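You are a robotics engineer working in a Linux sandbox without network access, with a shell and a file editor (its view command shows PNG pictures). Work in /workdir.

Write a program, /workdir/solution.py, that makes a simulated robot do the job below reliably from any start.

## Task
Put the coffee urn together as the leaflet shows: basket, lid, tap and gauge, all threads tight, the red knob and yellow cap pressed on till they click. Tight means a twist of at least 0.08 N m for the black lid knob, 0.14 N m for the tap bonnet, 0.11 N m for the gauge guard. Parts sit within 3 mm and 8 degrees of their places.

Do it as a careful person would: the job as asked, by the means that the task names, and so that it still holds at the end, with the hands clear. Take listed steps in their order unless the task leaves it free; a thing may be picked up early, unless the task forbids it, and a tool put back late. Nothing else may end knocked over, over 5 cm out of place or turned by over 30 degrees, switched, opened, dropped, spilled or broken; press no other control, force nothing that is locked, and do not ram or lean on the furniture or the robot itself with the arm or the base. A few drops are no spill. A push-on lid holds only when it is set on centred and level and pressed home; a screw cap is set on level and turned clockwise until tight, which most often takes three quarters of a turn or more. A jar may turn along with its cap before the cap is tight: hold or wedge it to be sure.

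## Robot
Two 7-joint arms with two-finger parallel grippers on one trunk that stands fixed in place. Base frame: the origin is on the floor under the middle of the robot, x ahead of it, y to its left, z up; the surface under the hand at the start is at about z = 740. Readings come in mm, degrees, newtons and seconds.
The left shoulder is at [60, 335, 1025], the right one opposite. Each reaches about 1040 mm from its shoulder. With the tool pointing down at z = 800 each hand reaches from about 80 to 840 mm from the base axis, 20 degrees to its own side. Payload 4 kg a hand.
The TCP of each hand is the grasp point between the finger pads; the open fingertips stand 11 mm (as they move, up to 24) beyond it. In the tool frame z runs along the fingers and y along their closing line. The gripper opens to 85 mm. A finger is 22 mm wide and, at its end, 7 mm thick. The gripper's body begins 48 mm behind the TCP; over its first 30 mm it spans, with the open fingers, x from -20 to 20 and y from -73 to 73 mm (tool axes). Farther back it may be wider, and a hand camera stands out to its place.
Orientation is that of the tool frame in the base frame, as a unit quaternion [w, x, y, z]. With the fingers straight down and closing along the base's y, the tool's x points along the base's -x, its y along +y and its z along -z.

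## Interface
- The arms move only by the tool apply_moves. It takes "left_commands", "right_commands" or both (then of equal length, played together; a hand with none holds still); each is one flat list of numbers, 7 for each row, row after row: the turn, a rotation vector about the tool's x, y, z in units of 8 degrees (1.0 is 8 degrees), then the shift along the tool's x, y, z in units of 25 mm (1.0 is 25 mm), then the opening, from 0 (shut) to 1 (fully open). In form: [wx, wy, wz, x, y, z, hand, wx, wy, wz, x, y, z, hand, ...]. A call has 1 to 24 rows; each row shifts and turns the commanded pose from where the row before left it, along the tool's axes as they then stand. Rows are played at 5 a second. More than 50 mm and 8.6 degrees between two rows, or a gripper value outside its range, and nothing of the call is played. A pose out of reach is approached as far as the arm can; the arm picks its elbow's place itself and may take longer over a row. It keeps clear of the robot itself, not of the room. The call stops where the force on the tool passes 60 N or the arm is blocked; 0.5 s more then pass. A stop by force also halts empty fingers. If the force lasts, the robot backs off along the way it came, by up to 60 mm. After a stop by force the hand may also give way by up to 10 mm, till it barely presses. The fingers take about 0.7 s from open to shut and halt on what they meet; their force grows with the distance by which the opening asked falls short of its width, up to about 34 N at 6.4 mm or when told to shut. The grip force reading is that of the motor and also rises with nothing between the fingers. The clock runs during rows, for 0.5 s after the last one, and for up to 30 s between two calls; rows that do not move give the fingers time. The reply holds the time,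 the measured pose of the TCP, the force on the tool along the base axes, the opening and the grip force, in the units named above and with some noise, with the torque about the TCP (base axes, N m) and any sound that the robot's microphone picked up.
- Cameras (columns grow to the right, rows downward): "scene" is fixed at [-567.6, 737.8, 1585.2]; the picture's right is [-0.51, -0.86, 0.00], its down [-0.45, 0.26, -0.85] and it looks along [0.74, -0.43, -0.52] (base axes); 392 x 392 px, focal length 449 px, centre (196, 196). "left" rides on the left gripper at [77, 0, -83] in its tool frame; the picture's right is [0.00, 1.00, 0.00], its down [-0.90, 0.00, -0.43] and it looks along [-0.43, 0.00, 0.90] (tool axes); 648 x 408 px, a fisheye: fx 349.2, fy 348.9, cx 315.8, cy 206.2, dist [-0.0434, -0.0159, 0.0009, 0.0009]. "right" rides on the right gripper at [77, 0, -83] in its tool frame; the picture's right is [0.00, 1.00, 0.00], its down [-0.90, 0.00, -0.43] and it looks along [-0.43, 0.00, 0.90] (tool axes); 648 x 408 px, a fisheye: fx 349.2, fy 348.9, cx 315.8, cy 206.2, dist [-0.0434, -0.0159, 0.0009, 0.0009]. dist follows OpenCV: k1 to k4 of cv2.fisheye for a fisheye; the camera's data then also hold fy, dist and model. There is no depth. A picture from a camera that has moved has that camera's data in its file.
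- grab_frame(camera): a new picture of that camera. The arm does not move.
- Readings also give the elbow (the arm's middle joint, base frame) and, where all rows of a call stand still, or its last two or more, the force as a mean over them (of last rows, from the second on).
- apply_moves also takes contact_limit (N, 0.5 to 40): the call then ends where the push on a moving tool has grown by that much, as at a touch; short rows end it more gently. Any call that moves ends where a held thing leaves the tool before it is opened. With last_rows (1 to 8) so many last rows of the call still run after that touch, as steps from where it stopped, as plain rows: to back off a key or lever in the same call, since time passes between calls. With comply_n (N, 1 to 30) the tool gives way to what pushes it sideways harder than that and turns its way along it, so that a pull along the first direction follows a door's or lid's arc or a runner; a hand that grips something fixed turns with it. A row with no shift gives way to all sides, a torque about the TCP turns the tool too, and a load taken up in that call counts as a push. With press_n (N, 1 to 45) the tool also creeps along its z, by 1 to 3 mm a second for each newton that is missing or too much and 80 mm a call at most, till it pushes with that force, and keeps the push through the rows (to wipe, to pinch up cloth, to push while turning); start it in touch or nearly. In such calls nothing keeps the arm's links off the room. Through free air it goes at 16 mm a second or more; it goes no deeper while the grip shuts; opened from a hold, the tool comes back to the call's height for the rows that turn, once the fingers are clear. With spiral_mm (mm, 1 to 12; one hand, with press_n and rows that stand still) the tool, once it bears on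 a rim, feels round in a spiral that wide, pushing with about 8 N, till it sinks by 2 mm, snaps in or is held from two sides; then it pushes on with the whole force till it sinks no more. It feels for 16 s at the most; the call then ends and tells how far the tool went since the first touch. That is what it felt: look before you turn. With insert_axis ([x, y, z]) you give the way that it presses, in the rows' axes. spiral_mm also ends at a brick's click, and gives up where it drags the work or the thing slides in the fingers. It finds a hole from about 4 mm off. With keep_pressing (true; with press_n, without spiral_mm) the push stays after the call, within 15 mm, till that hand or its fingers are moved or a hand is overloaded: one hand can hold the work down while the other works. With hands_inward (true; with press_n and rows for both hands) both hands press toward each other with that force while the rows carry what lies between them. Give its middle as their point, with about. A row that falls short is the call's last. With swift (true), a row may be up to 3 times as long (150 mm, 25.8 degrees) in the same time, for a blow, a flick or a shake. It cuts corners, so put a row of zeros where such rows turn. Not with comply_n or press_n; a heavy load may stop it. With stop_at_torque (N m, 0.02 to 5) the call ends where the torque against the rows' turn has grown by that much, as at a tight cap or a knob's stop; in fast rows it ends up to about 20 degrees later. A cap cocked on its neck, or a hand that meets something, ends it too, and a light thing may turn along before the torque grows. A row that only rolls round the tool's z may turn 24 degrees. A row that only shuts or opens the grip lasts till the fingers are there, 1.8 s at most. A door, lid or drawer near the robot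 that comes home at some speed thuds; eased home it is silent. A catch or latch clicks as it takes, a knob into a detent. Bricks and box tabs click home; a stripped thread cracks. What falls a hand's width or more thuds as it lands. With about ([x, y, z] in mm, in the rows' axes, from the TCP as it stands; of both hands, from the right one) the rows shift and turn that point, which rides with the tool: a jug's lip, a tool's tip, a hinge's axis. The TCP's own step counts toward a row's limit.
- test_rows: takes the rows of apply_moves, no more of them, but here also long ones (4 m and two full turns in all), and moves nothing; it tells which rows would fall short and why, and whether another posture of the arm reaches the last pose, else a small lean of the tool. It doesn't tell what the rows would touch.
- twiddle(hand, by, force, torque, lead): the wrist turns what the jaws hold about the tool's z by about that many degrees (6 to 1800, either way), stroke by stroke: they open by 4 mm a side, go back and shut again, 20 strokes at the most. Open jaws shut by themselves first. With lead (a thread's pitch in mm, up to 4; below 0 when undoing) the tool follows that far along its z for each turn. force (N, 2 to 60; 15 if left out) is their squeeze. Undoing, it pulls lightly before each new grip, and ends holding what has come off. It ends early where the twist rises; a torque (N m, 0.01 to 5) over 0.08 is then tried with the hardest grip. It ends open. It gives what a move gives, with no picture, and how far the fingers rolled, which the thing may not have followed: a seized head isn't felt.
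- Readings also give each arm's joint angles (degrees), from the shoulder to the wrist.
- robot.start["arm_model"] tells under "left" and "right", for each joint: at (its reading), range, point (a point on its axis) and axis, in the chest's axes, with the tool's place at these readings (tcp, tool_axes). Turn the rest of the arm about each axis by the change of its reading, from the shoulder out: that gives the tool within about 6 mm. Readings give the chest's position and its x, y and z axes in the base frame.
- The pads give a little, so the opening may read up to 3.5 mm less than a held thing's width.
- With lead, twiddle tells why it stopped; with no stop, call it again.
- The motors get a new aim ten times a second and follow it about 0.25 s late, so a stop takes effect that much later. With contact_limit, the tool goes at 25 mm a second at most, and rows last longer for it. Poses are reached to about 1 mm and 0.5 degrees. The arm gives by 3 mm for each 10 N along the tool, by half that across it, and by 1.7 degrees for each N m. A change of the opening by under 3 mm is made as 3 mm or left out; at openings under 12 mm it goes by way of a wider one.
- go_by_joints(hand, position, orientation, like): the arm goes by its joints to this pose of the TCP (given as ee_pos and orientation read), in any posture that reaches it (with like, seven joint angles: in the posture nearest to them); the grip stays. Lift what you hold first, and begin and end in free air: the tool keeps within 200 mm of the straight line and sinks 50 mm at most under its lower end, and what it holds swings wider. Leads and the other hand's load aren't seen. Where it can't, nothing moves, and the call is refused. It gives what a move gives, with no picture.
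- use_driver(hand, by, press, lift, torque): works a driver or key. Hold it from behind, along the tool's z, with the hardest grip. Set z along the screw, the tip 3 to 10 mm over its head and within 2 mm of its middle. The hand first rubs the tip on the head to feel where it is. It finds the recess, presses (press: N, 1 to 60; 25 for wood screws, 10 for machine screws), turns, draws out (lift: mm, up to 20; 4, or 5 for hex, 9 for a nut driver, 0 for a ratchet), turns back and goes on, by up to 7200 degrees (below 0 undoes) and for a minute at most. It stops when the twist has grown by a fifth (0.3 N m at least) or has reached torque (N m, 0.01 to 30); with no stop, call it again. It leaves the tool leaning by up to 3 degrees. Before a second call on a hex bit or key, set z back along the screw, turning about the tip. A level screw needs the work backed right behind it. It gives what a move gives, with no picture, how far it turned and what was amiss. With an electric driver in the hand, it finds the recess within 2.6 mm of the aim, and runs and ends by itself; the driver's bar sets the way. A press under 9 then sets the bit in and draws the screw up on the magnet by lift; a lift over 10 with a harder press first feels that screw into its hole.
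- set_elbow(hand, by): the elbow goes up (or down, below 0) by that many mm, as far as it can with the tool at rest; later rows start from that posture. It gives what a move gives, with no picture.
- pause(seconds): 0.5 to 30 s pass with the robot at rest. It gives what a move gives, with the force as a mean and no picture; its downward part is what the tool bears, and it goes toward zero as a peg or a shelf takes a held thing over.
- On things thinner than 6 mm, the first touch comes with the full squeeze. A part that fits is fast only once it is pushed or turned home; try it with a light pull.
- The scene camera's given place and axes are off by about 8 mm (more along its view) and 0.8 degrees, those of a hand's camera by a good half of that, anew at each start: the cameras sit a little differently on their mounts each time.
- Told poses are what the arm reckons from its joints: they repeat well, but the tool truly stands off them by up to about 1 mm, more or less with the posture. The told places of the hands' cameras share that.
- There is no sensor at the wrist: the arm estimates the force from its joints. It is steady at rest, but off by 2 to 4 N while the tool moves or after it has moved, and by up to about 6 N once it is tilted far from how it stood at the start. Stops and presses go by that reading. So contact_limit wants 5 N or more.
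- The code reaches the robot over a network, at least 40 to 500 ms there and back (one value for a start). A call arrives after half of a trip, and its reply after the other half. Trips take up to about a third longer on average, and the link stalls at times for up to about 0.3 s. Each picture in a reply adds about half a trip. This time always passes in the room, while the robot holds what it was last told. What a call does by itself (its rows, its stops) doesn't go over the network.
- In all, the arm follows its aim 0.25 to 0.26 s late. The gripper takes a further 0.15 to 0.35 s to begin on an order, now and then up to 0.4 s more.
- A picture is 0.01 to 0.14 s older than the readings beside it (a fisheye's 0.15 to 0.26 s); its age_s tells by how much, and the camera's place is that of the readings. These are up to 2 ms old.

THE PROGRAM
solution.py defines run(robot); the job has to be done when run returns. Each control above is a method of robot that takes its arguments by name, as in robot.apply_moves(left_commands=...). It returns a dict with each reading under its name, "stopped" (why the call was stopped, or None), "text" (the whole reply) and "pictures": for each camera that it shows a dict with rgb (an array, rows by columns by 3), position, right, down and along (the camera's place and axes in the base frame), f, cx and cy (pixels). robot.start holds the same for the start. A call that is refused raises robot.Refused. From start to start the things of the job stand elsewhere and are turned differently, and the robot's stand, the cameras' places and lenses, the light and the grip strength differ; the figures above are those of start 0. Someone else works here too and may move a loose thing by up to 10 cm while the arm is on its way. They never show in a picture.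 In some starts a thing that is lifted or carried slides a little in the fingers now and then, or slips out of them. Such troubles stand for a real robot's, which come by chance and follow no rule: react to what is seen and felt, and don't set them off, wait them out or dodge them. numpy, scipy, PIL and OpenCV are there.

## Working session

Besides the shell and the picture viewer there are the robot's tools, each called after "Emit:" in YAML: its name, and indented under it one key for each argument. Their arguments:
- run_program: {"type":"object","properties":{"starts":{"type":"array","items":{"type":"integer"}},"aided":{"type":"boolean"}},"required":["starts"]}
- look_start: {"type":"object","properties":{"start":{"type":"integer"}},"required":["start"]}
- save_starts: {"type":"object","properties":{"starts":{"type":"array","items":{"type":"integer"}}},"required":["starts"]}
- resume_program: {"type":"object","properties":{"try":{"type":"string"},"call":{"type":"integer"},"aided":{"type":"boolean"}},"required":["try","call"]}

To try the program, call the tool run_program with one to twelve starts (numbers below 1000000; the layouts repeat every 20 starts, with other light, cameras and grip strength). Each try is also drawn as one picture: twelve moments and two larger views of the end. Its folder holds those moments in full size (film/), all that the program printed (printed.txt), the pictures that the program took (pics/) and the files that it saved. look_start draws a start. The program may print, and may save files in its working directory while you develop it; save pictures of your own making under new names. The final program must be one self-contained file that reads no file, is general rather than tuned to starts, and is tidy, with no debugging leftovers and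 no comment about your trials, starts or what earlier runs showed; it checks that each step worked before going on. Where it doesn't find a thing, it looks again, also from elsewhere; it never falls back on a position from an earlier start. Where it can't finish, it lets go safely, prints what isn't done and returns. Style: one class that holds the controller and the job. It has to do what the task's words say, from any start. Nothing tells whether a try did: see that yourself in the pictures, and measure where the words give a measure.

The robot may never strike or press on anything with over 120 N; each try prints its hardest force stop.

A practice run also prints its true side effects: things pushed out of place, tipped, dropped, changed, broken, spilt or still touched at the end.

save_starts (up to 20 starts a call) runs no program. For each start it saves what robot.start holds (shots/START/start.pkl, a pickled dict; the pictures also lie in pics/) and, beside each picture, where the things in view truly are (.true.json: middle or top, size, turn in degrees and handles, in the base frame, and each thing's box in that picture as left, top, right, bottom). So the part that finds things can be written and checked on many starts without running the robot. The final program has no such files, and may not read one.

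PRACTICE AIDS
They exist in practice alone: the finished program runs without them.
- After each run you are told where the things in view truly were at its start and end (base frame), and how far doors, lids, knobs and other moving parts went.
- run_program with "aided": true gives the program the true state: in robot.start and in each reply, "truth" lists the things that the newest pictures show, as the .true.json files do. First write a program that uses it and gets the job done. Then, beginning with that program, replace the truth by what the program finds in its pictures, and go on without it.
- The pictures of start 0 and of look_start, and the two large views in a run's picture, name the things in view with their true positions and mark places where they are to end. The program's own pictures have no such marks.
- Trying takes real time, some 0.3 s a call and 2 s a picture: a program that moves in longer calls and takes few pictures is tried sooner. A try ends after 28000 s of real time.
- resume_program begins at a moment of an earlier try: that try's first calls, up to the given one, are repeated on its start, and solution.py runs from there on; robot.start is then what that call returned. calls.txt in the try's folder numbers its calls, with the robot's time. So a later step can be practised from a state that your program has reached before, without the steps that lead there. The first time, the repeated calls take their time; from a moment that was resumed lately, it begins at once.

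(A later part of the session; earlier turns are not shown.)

```bash
cd /workdir && ls && wc -l src/*.py && cat b.sh r.sh
```

```text
__pycache__
b.sh
dev
mk.sh
mont.py
pics
r.sh
runs
shots
show.sh
sol.py
solution.py
src
start0
tab.py
tmp
   91 src/p0_head.py
  140 src/p1_parts.py
  454 src/p2_vision.py
  233 src/p3_arm.py
  154 src/p4_find.py
  588 src/p5_job.py
 1660 total
#!/bin/bash
cd /workdir; cat src/p*.py > sol.py
if [ -n "$1" ]; then f=""; for d in "$@"; do f="$f dev/$d.py"; done; cat sol.py dev/hook.py $f > solution.py; else cp sol.py solution.py; fi
python3 -m py_compile solution.py
#!/bin/bash
# r.sh [RUN STEPNO] [extra drivers]: build the dev job, optionally resuming from a checkpoint
cd /workdir
if [ -n "$2" ]; then d=$(ls -d runs/$1* | head -1); f=$d/ck_$(printf %02d $2).ck; echo "import json; RESUME=json.loads('''$(cat $f)''')" > dev/_res.py; echo "resume try=$(basename $d) call=$(python3 -c "import json;print(json.load(open('$f'))['call'])")"; shift 2; else echo "RESUME=None" > dev/_res.py; fi
./b.sh _res job "$@"
```

```bash
cd /workdir && cat src/p0_head.py src/p1_parts.py
```

```text
"""Assembles the coffee urn as its leaflet shows.

Lengths are in mm, angles in degrees, forces in N. A heading is the direction, in the base frame, in
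which a tool's x axis (the side of its camera) points.
"""
from dataclasses import dataclass
from types import SimpleNamespace

import cv2
import numpy as np
from scipy.optimize import least_squares, minimize
from scipy.spatial.transform import Rotation

HANDS = ("left", "right")
OTHER = {"left": "right", "right": "left"}
UP = np.array([0.0, 0.0, 1.0])
TABLE = 740.0
TRAY = 745.0

SHOULDER = {"left": np.array([60.0, 335.0, 1025.0]), "right": np.array([60.0, -335.0, 1025.0])}
UPPER_ARM, FOREARM, WRIST = 420.8, 314.4, 309.5
SIDE = {"left": 1.0, "right": -1.0}
REACH = 720.0
FULL_OPENING = 85.0
CRUISE = 890.0

CAMERA_PLACE = np.array([76.8, 0.0, -82.5])
CAMERA_AXES = np.array([[0.0, -0.90259, -0.43051], [1.0, 0.0, 0.0], [0.0, -0.43051, 0.90259]])


class Setback(Exception):
    """Something did not go as planned; the step may be tried again."""


class Unfinished(Exception):
    """The job cannot go on."""


def vec(*values):
    return np.array(values, float)


def unit(v):
    return v / (np.linalg.norm(v, axis=-1, keepdims=True) + 1e-12)


def toward(angle):
    return vec(np.cos(np.radians(angle)), np.sin(np.radians(angle)), 0.0)


def bearing(v):
    return float(np.degrees(np.arctan2(v[1], v[0])))


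def wrap(angle, period=360.0):
    return (angle + period / 2) % period - period / 2


def at_height(point, z):
    return vec(point[0], point[1], z)


def apart(a, b):
    return float(np.hypot(a[0] - b[0], a[1] - b[1]))


def turned(rotvec):
    return Rotation.from_rotvec(rotvec, degrees=True).as_matrix()


def rotvec_of(matrix):
    return Rotation.from_matrix(matrix).as_rotvec(degrees=True)


def swing(a, b):
    """The shortest rotation that takes direction a to direction b, as a rotation vector."""
    axis = np.cross(a, b)
    return unit(axis) * np.degrees(np.arctan2(np.linalg.norm(axis), np.dot(a, b)))


def facing(heading, pitch=0.0):
    """Tool axes with the fingers down, pitched away from the camera's side."""
    x = toward(heading)
    return np.column_stack([x, np.cross(-UP, x), -UP]) @ turned([0.0, -pitch, 0.0])


def fingertip(opening):
    """How far the fingertips stand beyond the TCP."""
    return float(np.sqrt(57.5 ** 2 - (opening / 2 - 5.7) ** 2) - 33.4)


# -------------------------------------------------------------------- the parts

SECTION_SCALE = 4
# Hue, its spread and the least saturation of the plain colours.
HUES = {"red": (7, 11, 0.28), "orange": (26, 9, 0.31), "yellow": (51, 15, 0.31), "blue": (218, 18, 0.16)}


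def circle(count):
    angle = np.linspace(0, 2 * np.pi, count, endpoint=False)
    return np.column_stack([np.cos(angle), np.sin(angle), 0 * angle])


@dataclass(eq=False)
class Shape:
    """A turned shape. Its profile is (radius, height) pairs up the outside, over the top and down the
    inside; rings are the indices of those that show as edges."""
    name: str
    colour: str
    profile: list
    rings: tuple
    shown_from: float = -1.0
    reversible: bool = False

    def __post_init__(self):
        self.profile = profile = np.array(self.profile, float)
        self.radius, self.height = profile.max(0)
        self.spacing = self.radius / 12 + 0.6
        section = np.zeros((int(self.height * SECTION_SCALE) + 2, int(self.radius * SECTION_SCALE) + 2), np.uint8)
        cv2.fillPoly(section, [np.round(profile * SECTION_SCALE).astype(np.int32)], 1)
        self.section = cv2.erode(section, np.ones((3, 3), np.uint8)) > 0
        rings = [(circle(int(2 * np.pi * r / self.spacing) + 4), r, z) for r, z in profile[list(self.rings)]]
        self.ring_points = np.concatenate([c * r + UP * z for c, r, z in rings])
        self.ring_tangents = np.concatenate([np.cross(UP, c) for c, _, _ in rings])
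        bands = [a + (b - a) * t for a, b in zip(profile, profile[1:]) for t in (0.3, 0.7)]
        self.skin = np.concatenate([circle(int(5 + 9 * r / self.radius)) * r + UP * z for r, z in bands])

    def lying(self):
        """The slope of the axis and the height of the middle when the shape lies on its side."""
        slopes = np.radians(np.arange(-40, 40, 0.5))
        heights = (np.outer(np.cos(slopes), self.profile[:, 0])
                   - np.outer(np.sin(slopes), self.profile[:, 1] - self.height / 2)).max(1)
        return slopes[heights.argmin()], heights.min()

    def slices(self, foot, axis):
        """The middles and radii of some cuts across the shape."""
        outside = self.profile[:self.profile[:, 1].argmax() + 1]
        cuts = [a + (b - a) * t for a, b in zip(outside, outside[1:])
                for t in np.linspace(1, 0, int(abs(b[1] - a[1]) / 15) + 1, endpoint=False)]
        return [(foot + axis * z, r) for r, z in [outside[0], *cuts]]


PUMP = Shape("pump tube", "steel", [(0, 0), (25, 0), (25, 2), (5, 15), (5, 76), (10, 76), (10, 79), (5, 79), (5, 165),
                                    (3.3, 165), (3.3, 150), (0, 150)], (2, 6, 8, 9))
WIDE_SPRING = Shape("wide basket spring", "steel", [(7.7, 0), (9.5, 0), (9.5, 21.5), (7.7, 21.5), (7.7, 0)], (1, 2, 3),
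                    reversible=True)
BASKET = Shape("coffee basket", "steel", [(6, 0), (58, 0), (58, 46), (60, 46), (60, 48), (57, 48), (57, 3), (8, 3),
                                          (8, 46), (6, 46)], (1, 4, 5, 6, 8, 9))
FILTER = Shape("mesh filter", "mirror", [(10, 0), (54, 0), (54, 3), (50, 3), (13, 3), (13, 22), (10, 22)], (1, 2, 3, 4, 5, 6))
SPREADER = Shape("water spreader", "steel", [(6, 0), (61, 0), (61, 2.5), (11, 2.5), (11, 16), (6, 16)], (2, 3, 4, 5))
LID = Shape("urn lid", "steel", [(0, 0), (70, 0), (70, 9), (78, 9), (78, 11.5), (70, 13), (12, 22), (12, 31), (3, 31),
                                 (3, 43), (0, 43)], (4, 6, 7, 9))
KNOB = Shape("black lid knob", "black", [(0, 0), (10, 0), (10, 12), (17, 16), (17, 25), (14, 28), (0, 28)], (1, 3, 4))
CUP = Shape("seat cup", "orange", [(0, 0), (9.2, 0), (9.2, 18), (5.3, 18), (5.3, 6), (0, 6)], (1, 2, 3))
STEM = Shape("tap stem", "white", [(0, 0), (5, 0), (5, 12), (9, 12), (9, 15), (3, 15), (3, 62), (0, 62)], (3, 4, 6), 11)
NARROW_SPRING = Shape("narrow tap spring", "steel", [(5.2, 0), (6.8, 0), (6.8, 19.5), (5.2, 19.5), (5.2, 0)], (1, 2, 3),
                      reversible=True)
BONNET = Shape("tap bonnet", "black", [(14, 0), (17.5, 0), (17.5, 23), (4.5, 23), (4.5, 18), (14, 18)], (1, 2, 3))
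RED_KNOB = Shape("red tap knob", "red", [(0, 0), (7, 0), (7, 14), (11, 19), (11, 28), (8.5, 31), (0, 31)], (1, 3, 4))
SEAL = Shape("gauge seal", "blue", [(3.2, 0), (7.2, 0), (7.2, 9), (3.2, 9)], (1, 2, 3), reversible=True)
GLASS = Shape("gauge tube", "steel", [(5, 0), (7, 0), (7, 124), (5, 124)], (1, 2, 3), 14, reversible=True)
GUARD = Shape("gauge guard", "steel", [(11, 0), (14.6, 0), (14.6, 15.5), (9.8, 15.5), (10.2, 131), (8, 131), (8, 9), (11, 9)],
              (1, 2, 4, 5))
CAP = Shape("gauge cap", "yellow", [(0, 0), (12.5, 0), (12.5, 16), (10.5, 19), (0, 19)], (1, 2))
TAP = Shape("tap", "mirror", [(0, 0), (13.5, 0), (13.5, 45), (11.5, 45), (10, 43.5), (10, 13), (0, 13)], (1, 2, 3, 4))
SOCKET = Shape("gauge socket", "mirror", [(0, 0), (11.5, 0), (11.5, 30), (9.3, 30), (8, 28.7), (8, 13), (0, 13)], (1, 2, 3, 4))
URN = Shape("coffee urn body", "mirror", [(0, 0), (78, 0), (78, 30), (74, 30), (74, 212), (75.5, 212), (75.5, 215), (72.5, 215),
                                          (72.5, 50), (0, 50)], (1, 6, 7))
RIM = Shape("urn's rim", "mirror", [(72.5, 0), (75.5, 0), (75.5, 3), (72.5, 3)], (2, 3))
TOP_COILS = {spring: Shape("top coil", "steel", spring.profile * [1, 0.07] + [0, spring.height - 2], (2, 3))
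             for spring in (WIDE_SPRING, NARROW_SPRING)}
HANDLE_REACH, HANDLE_HEIGHT = 99.0, 918.0

# Where the urn's fixtures stand: distance from its axis, angle from the tap's side, height of the foot.
SITES = {URN: (0.0, 0.0, TABLE), TAP: (133.0, 0.0, 799.0), SOCKET: (116.0, -47.0, 799.0)}

# The parts of each hand, those that are easiest to tell apart first.
PARTS = {"left": [FILTER, LID, BASKET, PUMP],
         "right": [SPREADER, CUP, RED_KNOB, CAP, SEAL, BONNET, KNOB, STEM, WIDE_SPRING, GLASS, GUARD, NARROW_SPRING]}
OFTEN_LYING = {GUARD, NARROW_SPRING}


@dataclass(eq=False)
class Step:
    """How one part is fitted. Heights are those of feet in the base frame, unless said otherwise."""
    part: Shape
    hand: str
    width: float            # where it is gripped
    tips: float             # height of the fingertips over its foot
    site: Shape             # the fixture that it belongs to
    guide: Shape            # what it goes into or over
    release: float          # where it is let go
    seat: float             # where it ends
    shows: float            # how well a picture must agree for it to count as being there
    slack: float = 2.2      # how far above its release it may stop, being past all that it could catch on
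    squeeze: float = 85.0   # by how much the opening asked falls short of the width
    pitch: float = 0.0
    twist: float = 0.0      # at which a screwed part is left, in N m
    clicks: bool = False


STEPS = [
    Step(PUMP, "left", 10, 115, URN, RIM, 786, 786, 0.28, 8),
    Step(WIDE_SPRING, "right", 19, 8, URN, PUMP, 894, 865, 0.16, 20, squeeze=3),
    Step(BASKET, "left", 16, 23, URN, PUMP, 887, 887, 0.28, 20),
    Step(FILTER, "left", 26, 8, URN, BASKET, 890, 890, 0.46, 15),
    Step(SPREADER, "right", 22, 5, URN, BASKET, 935, 935, 0.52, 8),
    Step(LID, "left", 24, 24, URN, RIM, 946, 946, 0.42, 3),
    Step(KNOB, "right", 34, 12, URN, LID, 980, 977, 0.2, 4.5, twist=0.18),
    Step(CUP, "right", 18, 11, TAP, TAP, 833, 812, 0.15, 6, squeeze=5),
    Step(STEM, "right", 6, 40, TAP, TAP, 818, 818, 0.3, 5),
    Step(NARROW_SPRING, "right", 13.5, 9, TAP, TAP, 835, 833, 0.24, 5, squeeze=3.5),
    Step(BONNET, "right", 36, 8, TAP, TAP, 841, 835.5, 0.28, twist=0.25),
    Step(RED_KNOB, "right", 22, 13, TAP, BONNET, 869, 867.5, 0.2, 6, clicks=True),
    Step(SEAL, "right", 14.5, 5.2, SOCKET, SOCKET, 826, 812, 0.15, 1.7, squeeze=5.5, pitch=10),
    Step(GLASS, "right", 14, 95, SOCKET, SOCKET, 821, 821, 0.28, 4, squeeze=6),
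    Step(GUARD, "right", 20.5, 115, SOCKET, GLASS, 827, 821.5, 0.28, twist=0.2),
    Step(CAP, "right", 25, 7, SOCKET, GUARD, 948, 946, 0.2, clicks=True),
]
SEATS = {step.part: step.seat for step in STEPS} | {fixture: site[2] for fixture, site in SITES.items()} | {RIM: 952.0}

# The urn is worked on at this distance ahead, with its tap on this side: both arms reach all of it there.
WORK_DISTANCE = 497.0
WORK_SIDE = -30.0

THREAD_TURN = 1080.0
TIPPING = -55.0  # the pitch at which a part is taken that is to be tipped by a quarter turn
TALL = 100.0  # a part taller than this can be stood up by a level hand
ALL_ROUND = np.arange(-180.0, 180.0, 15.0)
```

```bash
cd /workdir && cat src/p3_arm.py
```

```text
class UrnAssembly:
    """The controller and the job."""

    def __init__(self, robot):
        self.robot = robot
        self.state = dict(robot.start)
        self.opening = {hand: FULL_OPENING for hand in HANDS}
        self.mount = {hand: np.zeros(6) for hand in HANDS}
        self.aim = {hand: (self.place(hand), self.axes(hand)) for hand in HANDS}
        self.held = {hand: None for hand in HANDS}
        self.loose = {}
        self.guesses = {}
        self.maybe_toppled = set(OFTEN_LYING)
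        self.fitted = []
        self.left_there = []
        self.screwed = 0.0
        self.sites = {}
        self.sites_in_doubt = False
        self.tap_side = 0.0
        self.sounds = ""
        self.misses = []
        self.outermost = {hand: 0.0 for hand in HANDS}

    # ---------------------------------------------------------------- arms

    def call(self, control, **arguments):
        reply = getattr(self.robot, control)(**arguments)
        self.state.update(reply)
        if reply.get("heard"):
            self.sounds += str(reply["heard"])
        return reply

    def place(self, hand):
        return np.array(self.state[hand + "_ee_pos"], float)

    def axes(self, hand):
        w, x, y, z = self.state[hand + "_orientation"]
        return Rotation.from_quat([x, y, z, w]).as_matrix()

    def force(self, hand):
        return np.array(self.state[hand + "_force"], float)

    def width(self, hand):
        return float(self.state[hand + "_gripper_width"])

    @staticmethod
    def posture(hand, place, axes):
        """The arm at a pose with its elbow up: the shoulder-to-wrist span, the tool's skew from the arm's plane,
        the last two joints' angles and the elbow. Only a tool in that plane can bend on through the straight."""
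        reach = place - WRIST * axes[:, 2] - SHOULDER[hand]
        span = np.linalg.norm(reach)
        along, d = reach / span, min(span, UPPER_ARM + FOREARM - 1)
        a = (d * d + UPPER_ARM ** 2 - FOREARM ** 2) / (2 * d)
        elbow = a * along + np.sqrt(max(UPPER_ARM ** 2 - a * a, 0.0)) * unit(UP - along[2] * along)
        forearm = unit(reach - elbow) @ axes
        skew, bend, roll = wrap(bearing(axes[:, 1]) + 90 - bearing(reach)), np.arccos(forearm[2]), bearing(forearm)
        if abs(skew) < 35:
            bend, roll = np.copysign(bend, forearm[0]), skew
        return SimpleNamespace(span=span, skew=skew, bend=np.degrees(bend), roll=-SIDE[hand] * roll,
                               elbow=SHOULDER[hand] + elbow)

    def ease(self, hand, place, axes):
        """How far a pose is from the arm's limits; below zero it is not to be asked for."""
        arm, lean = self.posture(hand, place, axes), np.linalg.norm(swing(-UP, axes[:, 2]))
        wrist = max(min(2 * (arm.bend - 15), 125 - abs(arm.roll), 3 * (50 - lean)), 45 - 2.5 * abs(arm.skew))
        return min(726 - arm.span, arm.span - 275, 2 * (106 - abs(arm.bend)), wrist)

    def raise_elbow(self, hand):
        """Brings the elbow back up if it has swung aside, where it could meet the room."""
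        if self.posture(hand, self.place(hand), self.axes(hand)).elbow[2] - self.state[hand + "_elbow"][2] > 30:
            self.call("set_elbow", hand=hand, by=400)

    def line(self, hand, start, goal, step, turn=8.0):
        """Poses on the straight way to a goal, rolling round the side that the wrist allows."""
        ends = []
        for _, axes in (start, goal):
            lean = swing(-UP, axes[:, 2])
            ends.append((lean, bearing(turned(-lean) @ axes[:, 0])))
        (lean0, heading0), (lean1, heading1) = ends
        roll = wrap(heading1 - heading0)
        if abs(roll) > 20:
            now = self.posture(hand, *start).roll
            if np.linalg.norm(start[0] - self.place(hand)) < 2 or abs(now) > 150:
                now += 360 * round((self.state[hand + "_joint angles"][6] - now) / 360)
            allowed = -SIDE[hand] * (self.posture(hand, *goal).roll - now)
            roll += 360 * round((allowed - roll) / 360)
        count = int(np.ceil(max(np.linalg.norm(goal[0] - start[0]) / step,
                                (abs(roll) + np.linalg.norm(lean1 - lean0)) / turn, 1)))
        return [(start[0] + t * (goal[0] - start[0]),
                 turned(lean0 + t * (lean1 - lean0)) @ facing(heading0 + t * roll))
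                for t in np.arange(1, count + 1) / count]

    def follow(self, paths, wait=0, **options):
        """Plays lists of poses, one for each hand named; returns why it stopped, or None."""
        rows = {}
        for hand, poses in paths.items():
            place, axes = self.aim[hand]
            self.aim[hand] = poses[-1]
            rows[hand] = []
            for p, r in list(poses) + [poses[-1]] * wait:
                rows[hand].append(np.round([*rotvec_of(axes.T @ r) / 8, *(axes.T @ (p - place)) / 25,
                                            self.opening[hand] / FULL_OPENING], 7))
                place, axes = p, r
        for first in range(0, len(rows[hand]), 24):
            commands = {h + "_commands": np.ravel(r[first:first + 24]).tolist() for h, r in rows.items()}
            if self.call("apply_moves", **commands, **options)["stopped"]:
                for hand in paths:
                    self.anchor(hand)
                return self.state["stopped"]
        return None

    def anchor(self, hand):
        """Takes the measured pose for the commanded one."""
        self.aim[hand] = self.place(hand), self.axes(hand)

    def move(self, hand, place=None, axes=None, opening=None, step=35.0, wait=0, **options):
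        start = self.aim[hand]
        if opening is not None:
            self.opening[hand] = float(np.clip(opening, 0, FULL_OPENING))
        goal = start[0] if place is None else place, start[1] if axes is None else axes
        return self.follow({hand: self.line(hand, start, goal, step)}, wait, **options)

    def set_jaws(self, hand, opening):
        """Opens or shuts the fingers and waits till they are at rest."""
        self.move(hand, opening=opening, wait=1)
        for _ in range(6):
            before = self.width(hand)
            if not self.move(hand) and abs(self.width(hand) - before) < 0.9:
                break

    def holds(self, hand):
        return self.width(hand) > 2.5 and self.state[hand + "_finger_force"] > 1.5

    def home(self, hand):
        """Takes an arm, by its joints, to an elbow-up posture over its own side of the table."""
        place, axes = vec(420, 290 * SIDE[hand], 1110), facing(-120 * SIDE[hand])
        x, y, z, w = Rotation.from_matrix(axes).as_quat()
        self.call("go_by_joints", hand=hand, position=place.tolist(), orientation=[w, x, y, z],
                  like=[5, 8, 0, 88, 0, 84, 112])
        self.anchor(hand)

    # ---------------------------------------------------------------- ways through the room

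    def standing(self):
        """The urn's fixtures and the parts on them, with their feet."""
        steps = self.fitted + [step for step in self.left_there if not self.held[step.hand]]
        return [*self.sites.items(), *((step.part, at_height(self.sites[step.site], step.seat)) for step in steps)]

    def posts(self, but=None):
        """What is known to stand on the table, as upright cylinders: rows of x, y, top and radius."""
        things = [(part, *pose) for part, pose in self.loose.items() if part is not but]
        things += [(shape, foot, UP) for shape, foot in self.standing()]
        rows = [(0.0, 0.0, 0.0, 0.0)]
        if self.sites:
            rows += [(*(self.sites[URN] + 95 * toward(self.tap_side + turn))[:2], 935.0, 22.0) for turn in (-90, 90)]
        for part, foot, axis in things:
            for middle, radius in part.slices(foot, axis):
                rows.append((*middle[:2], middle[2] + radius * np.hypot(*axis[:2]), radius))
        return np.array(rows)

    def place_urn(self, urn, tap_side):
        self.tap_side = wrap(tap_side)
        self.sites = {fixture: fixture_foot(fixture, urn, tap_side) for fixture in SITES}

    @staticmethod
    def bulk(opening, grip=None):
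        """A hand and what it holds as balls in the tool's axes: rows of x, y, z and radius."""
        tip, gap = fingertip(opening), opening / 2
        half = [(6, gap + 3, tip - 5, 5), (-6, gap + 3, tip - 5, 5), (0, gap + 6, tip - 22, 11),
                (0, gap + 16, tip - 46, 16), (0, 50, -62, 19), (0, 22, -72, 26), (77, 10, -94, 25)]
        balls = half + [(x, -y, z, r) for x, y, z, r in half]
        balls += [(40, 0, -108, 26), (0, 0, -110, 42), (0, 0, -160, 45), (0, 0, -220, 55), (0, 0, -300, 85)]
        if grip:
            across = frame_about(grip.axis, vec(0, 1, 0))
            for middle, radius in grip.part.slices(grip.foot, grip.axis):
                balls += [(*p, 3) for p in middle + radius * circle(int(radius / 4) + 3) @ across.T]
        return np.array(balls, float)

    @staticmethod
    def clearance(balls, posts, poses):
        points = np.concatenate([place + balls[:, :3] @ axes.T for place, axes in poses])
        aside = np.linalg.norm(points[:, None, :2] - posts[:, :2], axis=2) - posts[:, 3]
        above = points[:, 2:] - posts[:, 2]
        gaps = np.where((aside > 0) & (above > 0), np.hypot(aside, above), np.maximum(aside, above))
        return float((gaps.min(1) - np.tile(balls[:, 3], len(poses))).min())

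    @staticmethod
    def within_reach(hand, place, axes):
        """The place, drawn toward the shoulder on its level as far as the arm's length asks."""
        wrist = place - WRIST * axes[:, 2] - SHOULDER[hand]
        room = np.sqrt(max(REACH ** 2 - wrist[2] ** 2, 0.0))
        return place - max(np.hypot(*wrist[:2]) - room, 0.0) * unit(at_height(wrist, 0))

    def ascent(self, hand, place, axes, height):
        """The poses by which the tool rises from a pose to a height: straight up, then inward if need be."""
        wrist = place - WRIST * axes[:, 2] - SHOULDER[hand]
        headroom = np.sqrt(max(REACH ** 2 - wrist[0] ** 2 - wrist[1] ** 2, 0.0)) - wrist[2]
        top = at_height(place, max(height, place[2]))
        over = place + UP * np.clip(headroom, 0, top[2] - place[2])
        return [(place, axes), (over, axes), (self.within_reach(hand, top, axes), axes)]

    def travel(self, hand, place, axes, opening=None):
        """Goes up, across and down to a pose, and comes to rest there."""
        self.raise_elbow(hand)
        start = self.aim[hand]
        if opening is not None:
            self.opening[hand] = opening
        balls, posts = self.bulk(max(self.opening[hand], self.width(hand)), self.held[hand]), self.posts()
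        drop = max((balls[:, 3] - balls[:, :3] @ r[2]).max() for r in (start[1], axes))
        close = apart(start[0], place) < 130 and np.trace(start[1].T @ axes) > 2.9
        ways = []
        for lift in range(0, 200, 15):
            height = lift + (max(start[0][2], place[2]) if close else CRUISE + drop)
            rise, fall = self.ascent(hand, *start, height), self.ascent(hand, place, axes, height)[::-1]
            corners = rise[1:] + fall[:2]
            room = min(self.clearance(balls, posts, [a, *self.line(hand, a, b, 12.0)]) for a, b in zip(corners, corners[1:]))
            ways.append((room - lift / 50, rise, fall))
            if room > 22:
                break
        _, rise, fall = max(ways, key=lambda way: way[0])
        across = self.line(hand, rise[-1], fall[0], 35.0)
        up, down = ([pose for a, b in zip(leg, leg[1:]) if np.linalg.norm(a[0] - b[0]) > 0.01
                     for pose in self.line(hand, a, b, 25.0)] for leg in (rise, fall))
        stop = self.follow({hand: up + across + down}, wait=1)
        if stop:
            raise Setback(f"the {hand} arm was stopped on its way ({stop})")
        if np.linalg.norm(self.place(hand) - place) > 1.3:
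            self.anchor(hand)
            self.move(hand, place, axes, wait=1)

    def park(self, hand):
        self.travel(hand, vec(400, 400 * SIDE[hand], 1080), facing(0))
```

```bash
cd /workdir && cat src/p4_find.py
```

```text
    # ---------------------------------------------------------------- looking

    def look(self, hand):
        picture = self.call("grab_frame", camera=hand)["pictures"][hand]
        return view_of(picture, self.place(hand), self.width(hand), self.mount[hand])

    def look_from(self, hand, eye, axes, opening=None):
        place = self.within_reach(hand, eye - axes @ CAMERA_PLACE, axes)
        self.travel(hand, place, axes, opening)
        return self.look(hand)

    def look_down_on(self, hand, point, height, aside=0.0):
        """A picture taken from above a point, or from so far to a side from which nothing hides it."""
        ahead = self.azimuth(hand, point)
        pitch = np.interp(apart(point, SHOULDER[hand]), (300, 450, 750), (0, -12, -30))
        axes, balls, posts = facing(ahead, pitch), self.bulk(FULL_OPENING), self.posts()
        screens = posts[(np.linalg.norm(posts[:, :2] - point[:2], axis=1) > posts[:, 3] + 5)]
        eye = at_height(point + (25 + pitch) * height / 150 * toward(ahead), TRAY + height)
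        options = []
        for lift in range(0, 200, 20):
            for turn in (-90, 90, -135, 135):
                offset = aside * toward(ahead + SIDE[hand] * turn) + lift * UP
                place = self.within_reach(hand, eye + offset - axes @ CAMERA_PLACE, axes)
                if self.clearance(balls, posts, [(place, axes)]) > 15:
                    ray = np.linspace(point, place + axes @ CAMERA_PLACE, 30)
                    room = self.clearance(np.zeros((1, 4)), screens, [(p, axes) for p in ray[2:]])
                    options.append((max(20 - room, 0) + lift / 5 + abs(turn) / 20, place))
        if not options:
            raise Setback("there is no room for a look")
        self.travel(hand, min(options, key=lambda option: option[0])[1], axes)
        return self.look(hand)

    def overview(self, hand, shift=0.0):
        """Pictures that together show a hand's side of the table."""
        stations = [(490, 220, 0), (560, 220, -15), (620, 220, -30), (620, 430, -30), (560, 430, -15), (490, 430, 0)]
        return [self.look_from(hand, vec(x + shift, SIDE[hand] * (y - shift), 1105), facing(0, pitch), FULL_OPENING)
                for x, y, pitch in stations]

    @staticmethod
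    def azimuth(hand, place):
        return bearing(place - SHOULDER[hand])

    def calibrate(self, hand):
        """Finds how a camera truly sits on its hand, from pictures of a flat part."""
        mark = PARTS[hand][0]
        for shift in (0, 40, -30):
            found = [entry for view in self.overview(hand, shift)
                     for entry in search([view], mark, self.ground(hand, mark), False, 2)]
            foot = at_height(max(found, key=lambda entry: entry[0])[1], TRAY)
            ahead = self.azimuth(hand, foot)
            views = []
            for aside, z, turn in [(0, 955, -80), (0, 955, 0), (0, 955, 80), (0, 1070, 80), (0, 1070, 0),
                                   (0, 1070, -80), (-110, 995, 0), (60, 995, 0)]:
                axes = facing(ahead + turn)
                place = at_height(foot + aside * SIDE[hand] * toward(ahead + 90), z)
                views.append(self.look_from(hand, place + axes @ CAMERA_PLACE, axes))
            mount, misfit = mount_from(views, mark, foot)
            if misfit < 0.4:
                self.mount[hand] = mount
                return
        raise Unfinished(f"the {hand} camera could not be set up on the {mark.name}")

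    # ---------------------------------------------------------------- finding the loose parts

    def ground(self, hand, part):
        """Tells which places a part may be at: on the hand's side, and not where another thing is."""
        plan = np.zeros((1600, 900), np.uint8)
        plan[800 - 150:800 + 720, 150:870] = 1
        for x, y, top, radius in self.posts(but=part):
            if top < 925:
                cv2.circle(plan, (int(x), int(800 + SIDE[hand] * y)), int(radius + 3), 0, -1)
        return lambda places: at_pixels(plan, places[..., :2] * [1, SIDE[hand]] + [0, 800]) > 0

    def survey(self, hand, shift=0.0):
        """Notes where a hand's parts seem to be, with further guesses for each."""
        views = self.overview(hand, shift)
        parts = [part for part in PARTS[hand] if all(step.part is not part for step in self.fitted)]
        for part in parts:
            self.loose.pop(part, None)
        for view in views:
            for shape, foot in self.standing():
                hide(view, shape, foot, UP)
        for part in parts:
            found = search(views, part, self.ground(hand, part), part in self.maybe_toppled, 4)
            self.guesses[part] = [pose for _, *pose in found[:4]]
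            print('   survey', part.name, [round(f[0], 2) for f in found[:4]])  # DEV
            if found and found[0][0] > FAINT:
                score, *pose = found[0]
                self.loose[part] = pose
                self.outermost[hand] = max(self.outermost[hand], SIDE[hand] * middle_of(part, *pose)[1])
                for view in views if score > CLEAR else []:
                    hide(view, part, *pose)

    def find(self, hand, part):
        """Looks at a loose part from two places close above it; returns a view and the part's foot and axis."""
        height = max(255, part.height + 150)
        for shift, least in ((0, CLEAR), (40, CLEAR), (-30, (CLEAR + FAINT) / 2), (None, FAINT)):
            guesses = self.guesses[part]
            for _ in range(6):
                if not guesses:
                    break
                middle = middle_of(part, *guesses.pop(0))
                views = [self.look_down_on(hand, middle, height, aside) for aside in (100, 0)]
                ground, around = self.ground(hand, part), near(middle, 140)
                found = search(views[1:], part, lambda places: ground(places) & around(places), part in self.maybe_toppled, 5)
                found = [confirm(views, part, *pose) for score, *pose in found[:3] if score > FAINT / 2]
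                found = [(score - 0.06 * len(self.misses_at(pose[0])) - apart(middle_of(part, *pose), middle) / 2000, pose)
                         for score, *pose in found]
                score, pose = max(found, key=lambda entry: entry[0], default=(0, None))
                print('   confirm', [round(f[0], 2) for f in found])  # DEV
                if score > FAINT / 2 and apart(middle_of(part, *pose), middle) > 40:
                    guesses.insert(0 if score > FAINT else len(guesses), pose)
                elif score > least:
                    self.loose[part], self.guesses[part] = pose, [pose]
                    return views[1], *pose
            if shift is not None:
                self.maybe_toppled.add(part)
                self.survey(hand, shift)
        raise Unfinished(f"the {part.name} is not to be found")

    def misses_at(self, foot):
        """The headings with which the present part was tried for in vain at a place."""
        return [heading for place, heading in self.misses if apart(place, foot) < 10]

    # ---------------------------------------------------------------- finding the urn

    def find_urn(self, hand):
        """Finds the urn's axis by its top, then its tap by a look at both sides between the handles."""
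        top = LID if any(step.part is LID for step in self.fitted) else RIM
        guess = self.sites.get(URN, vec(600, 20, TABLE))
        for shift in (0, 0, 30, -30, 50, -50):
            view = self.look_from(hand, at_height(guess, 1250) + vec(-40, shift, 0), facing(0, -25), FULL_OPENING)
            score, urn = locate(view, top, at_height(guess, SEATS[top]), 220)
            print('   rim', urn, score)  # DEV
            if score < FAINT:
                guess = vec(600 + shift, 20, TABLE)
                continue
            centred, guess = apart(urn, guess) < 45, urn
            if not centred:
                continue
            across = self.tap_side + wrap(handle_side(view, urn) + 90 - self.tap_side, 180)
            self.place_urn(urn, across)
            sides = []
            for side in (across, across + 180):
                view = self.look_down_on(hand, urn + (145 + shift / 3) * toward(side - 22), 385)
                sides.append(fixtures_in(view, urn, side))
                if sides[-1][0] > CLEAR:
                    break
            score, side = max(sides)
            print('   sides', across, sides)  # DEV
            if score > CLEAR or score > max(FAINT / 2, 2 * min(sides)[0]):
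                self.place_urn(urn, side)
                return
        raise Unfinished("the urn is not to be found")
```

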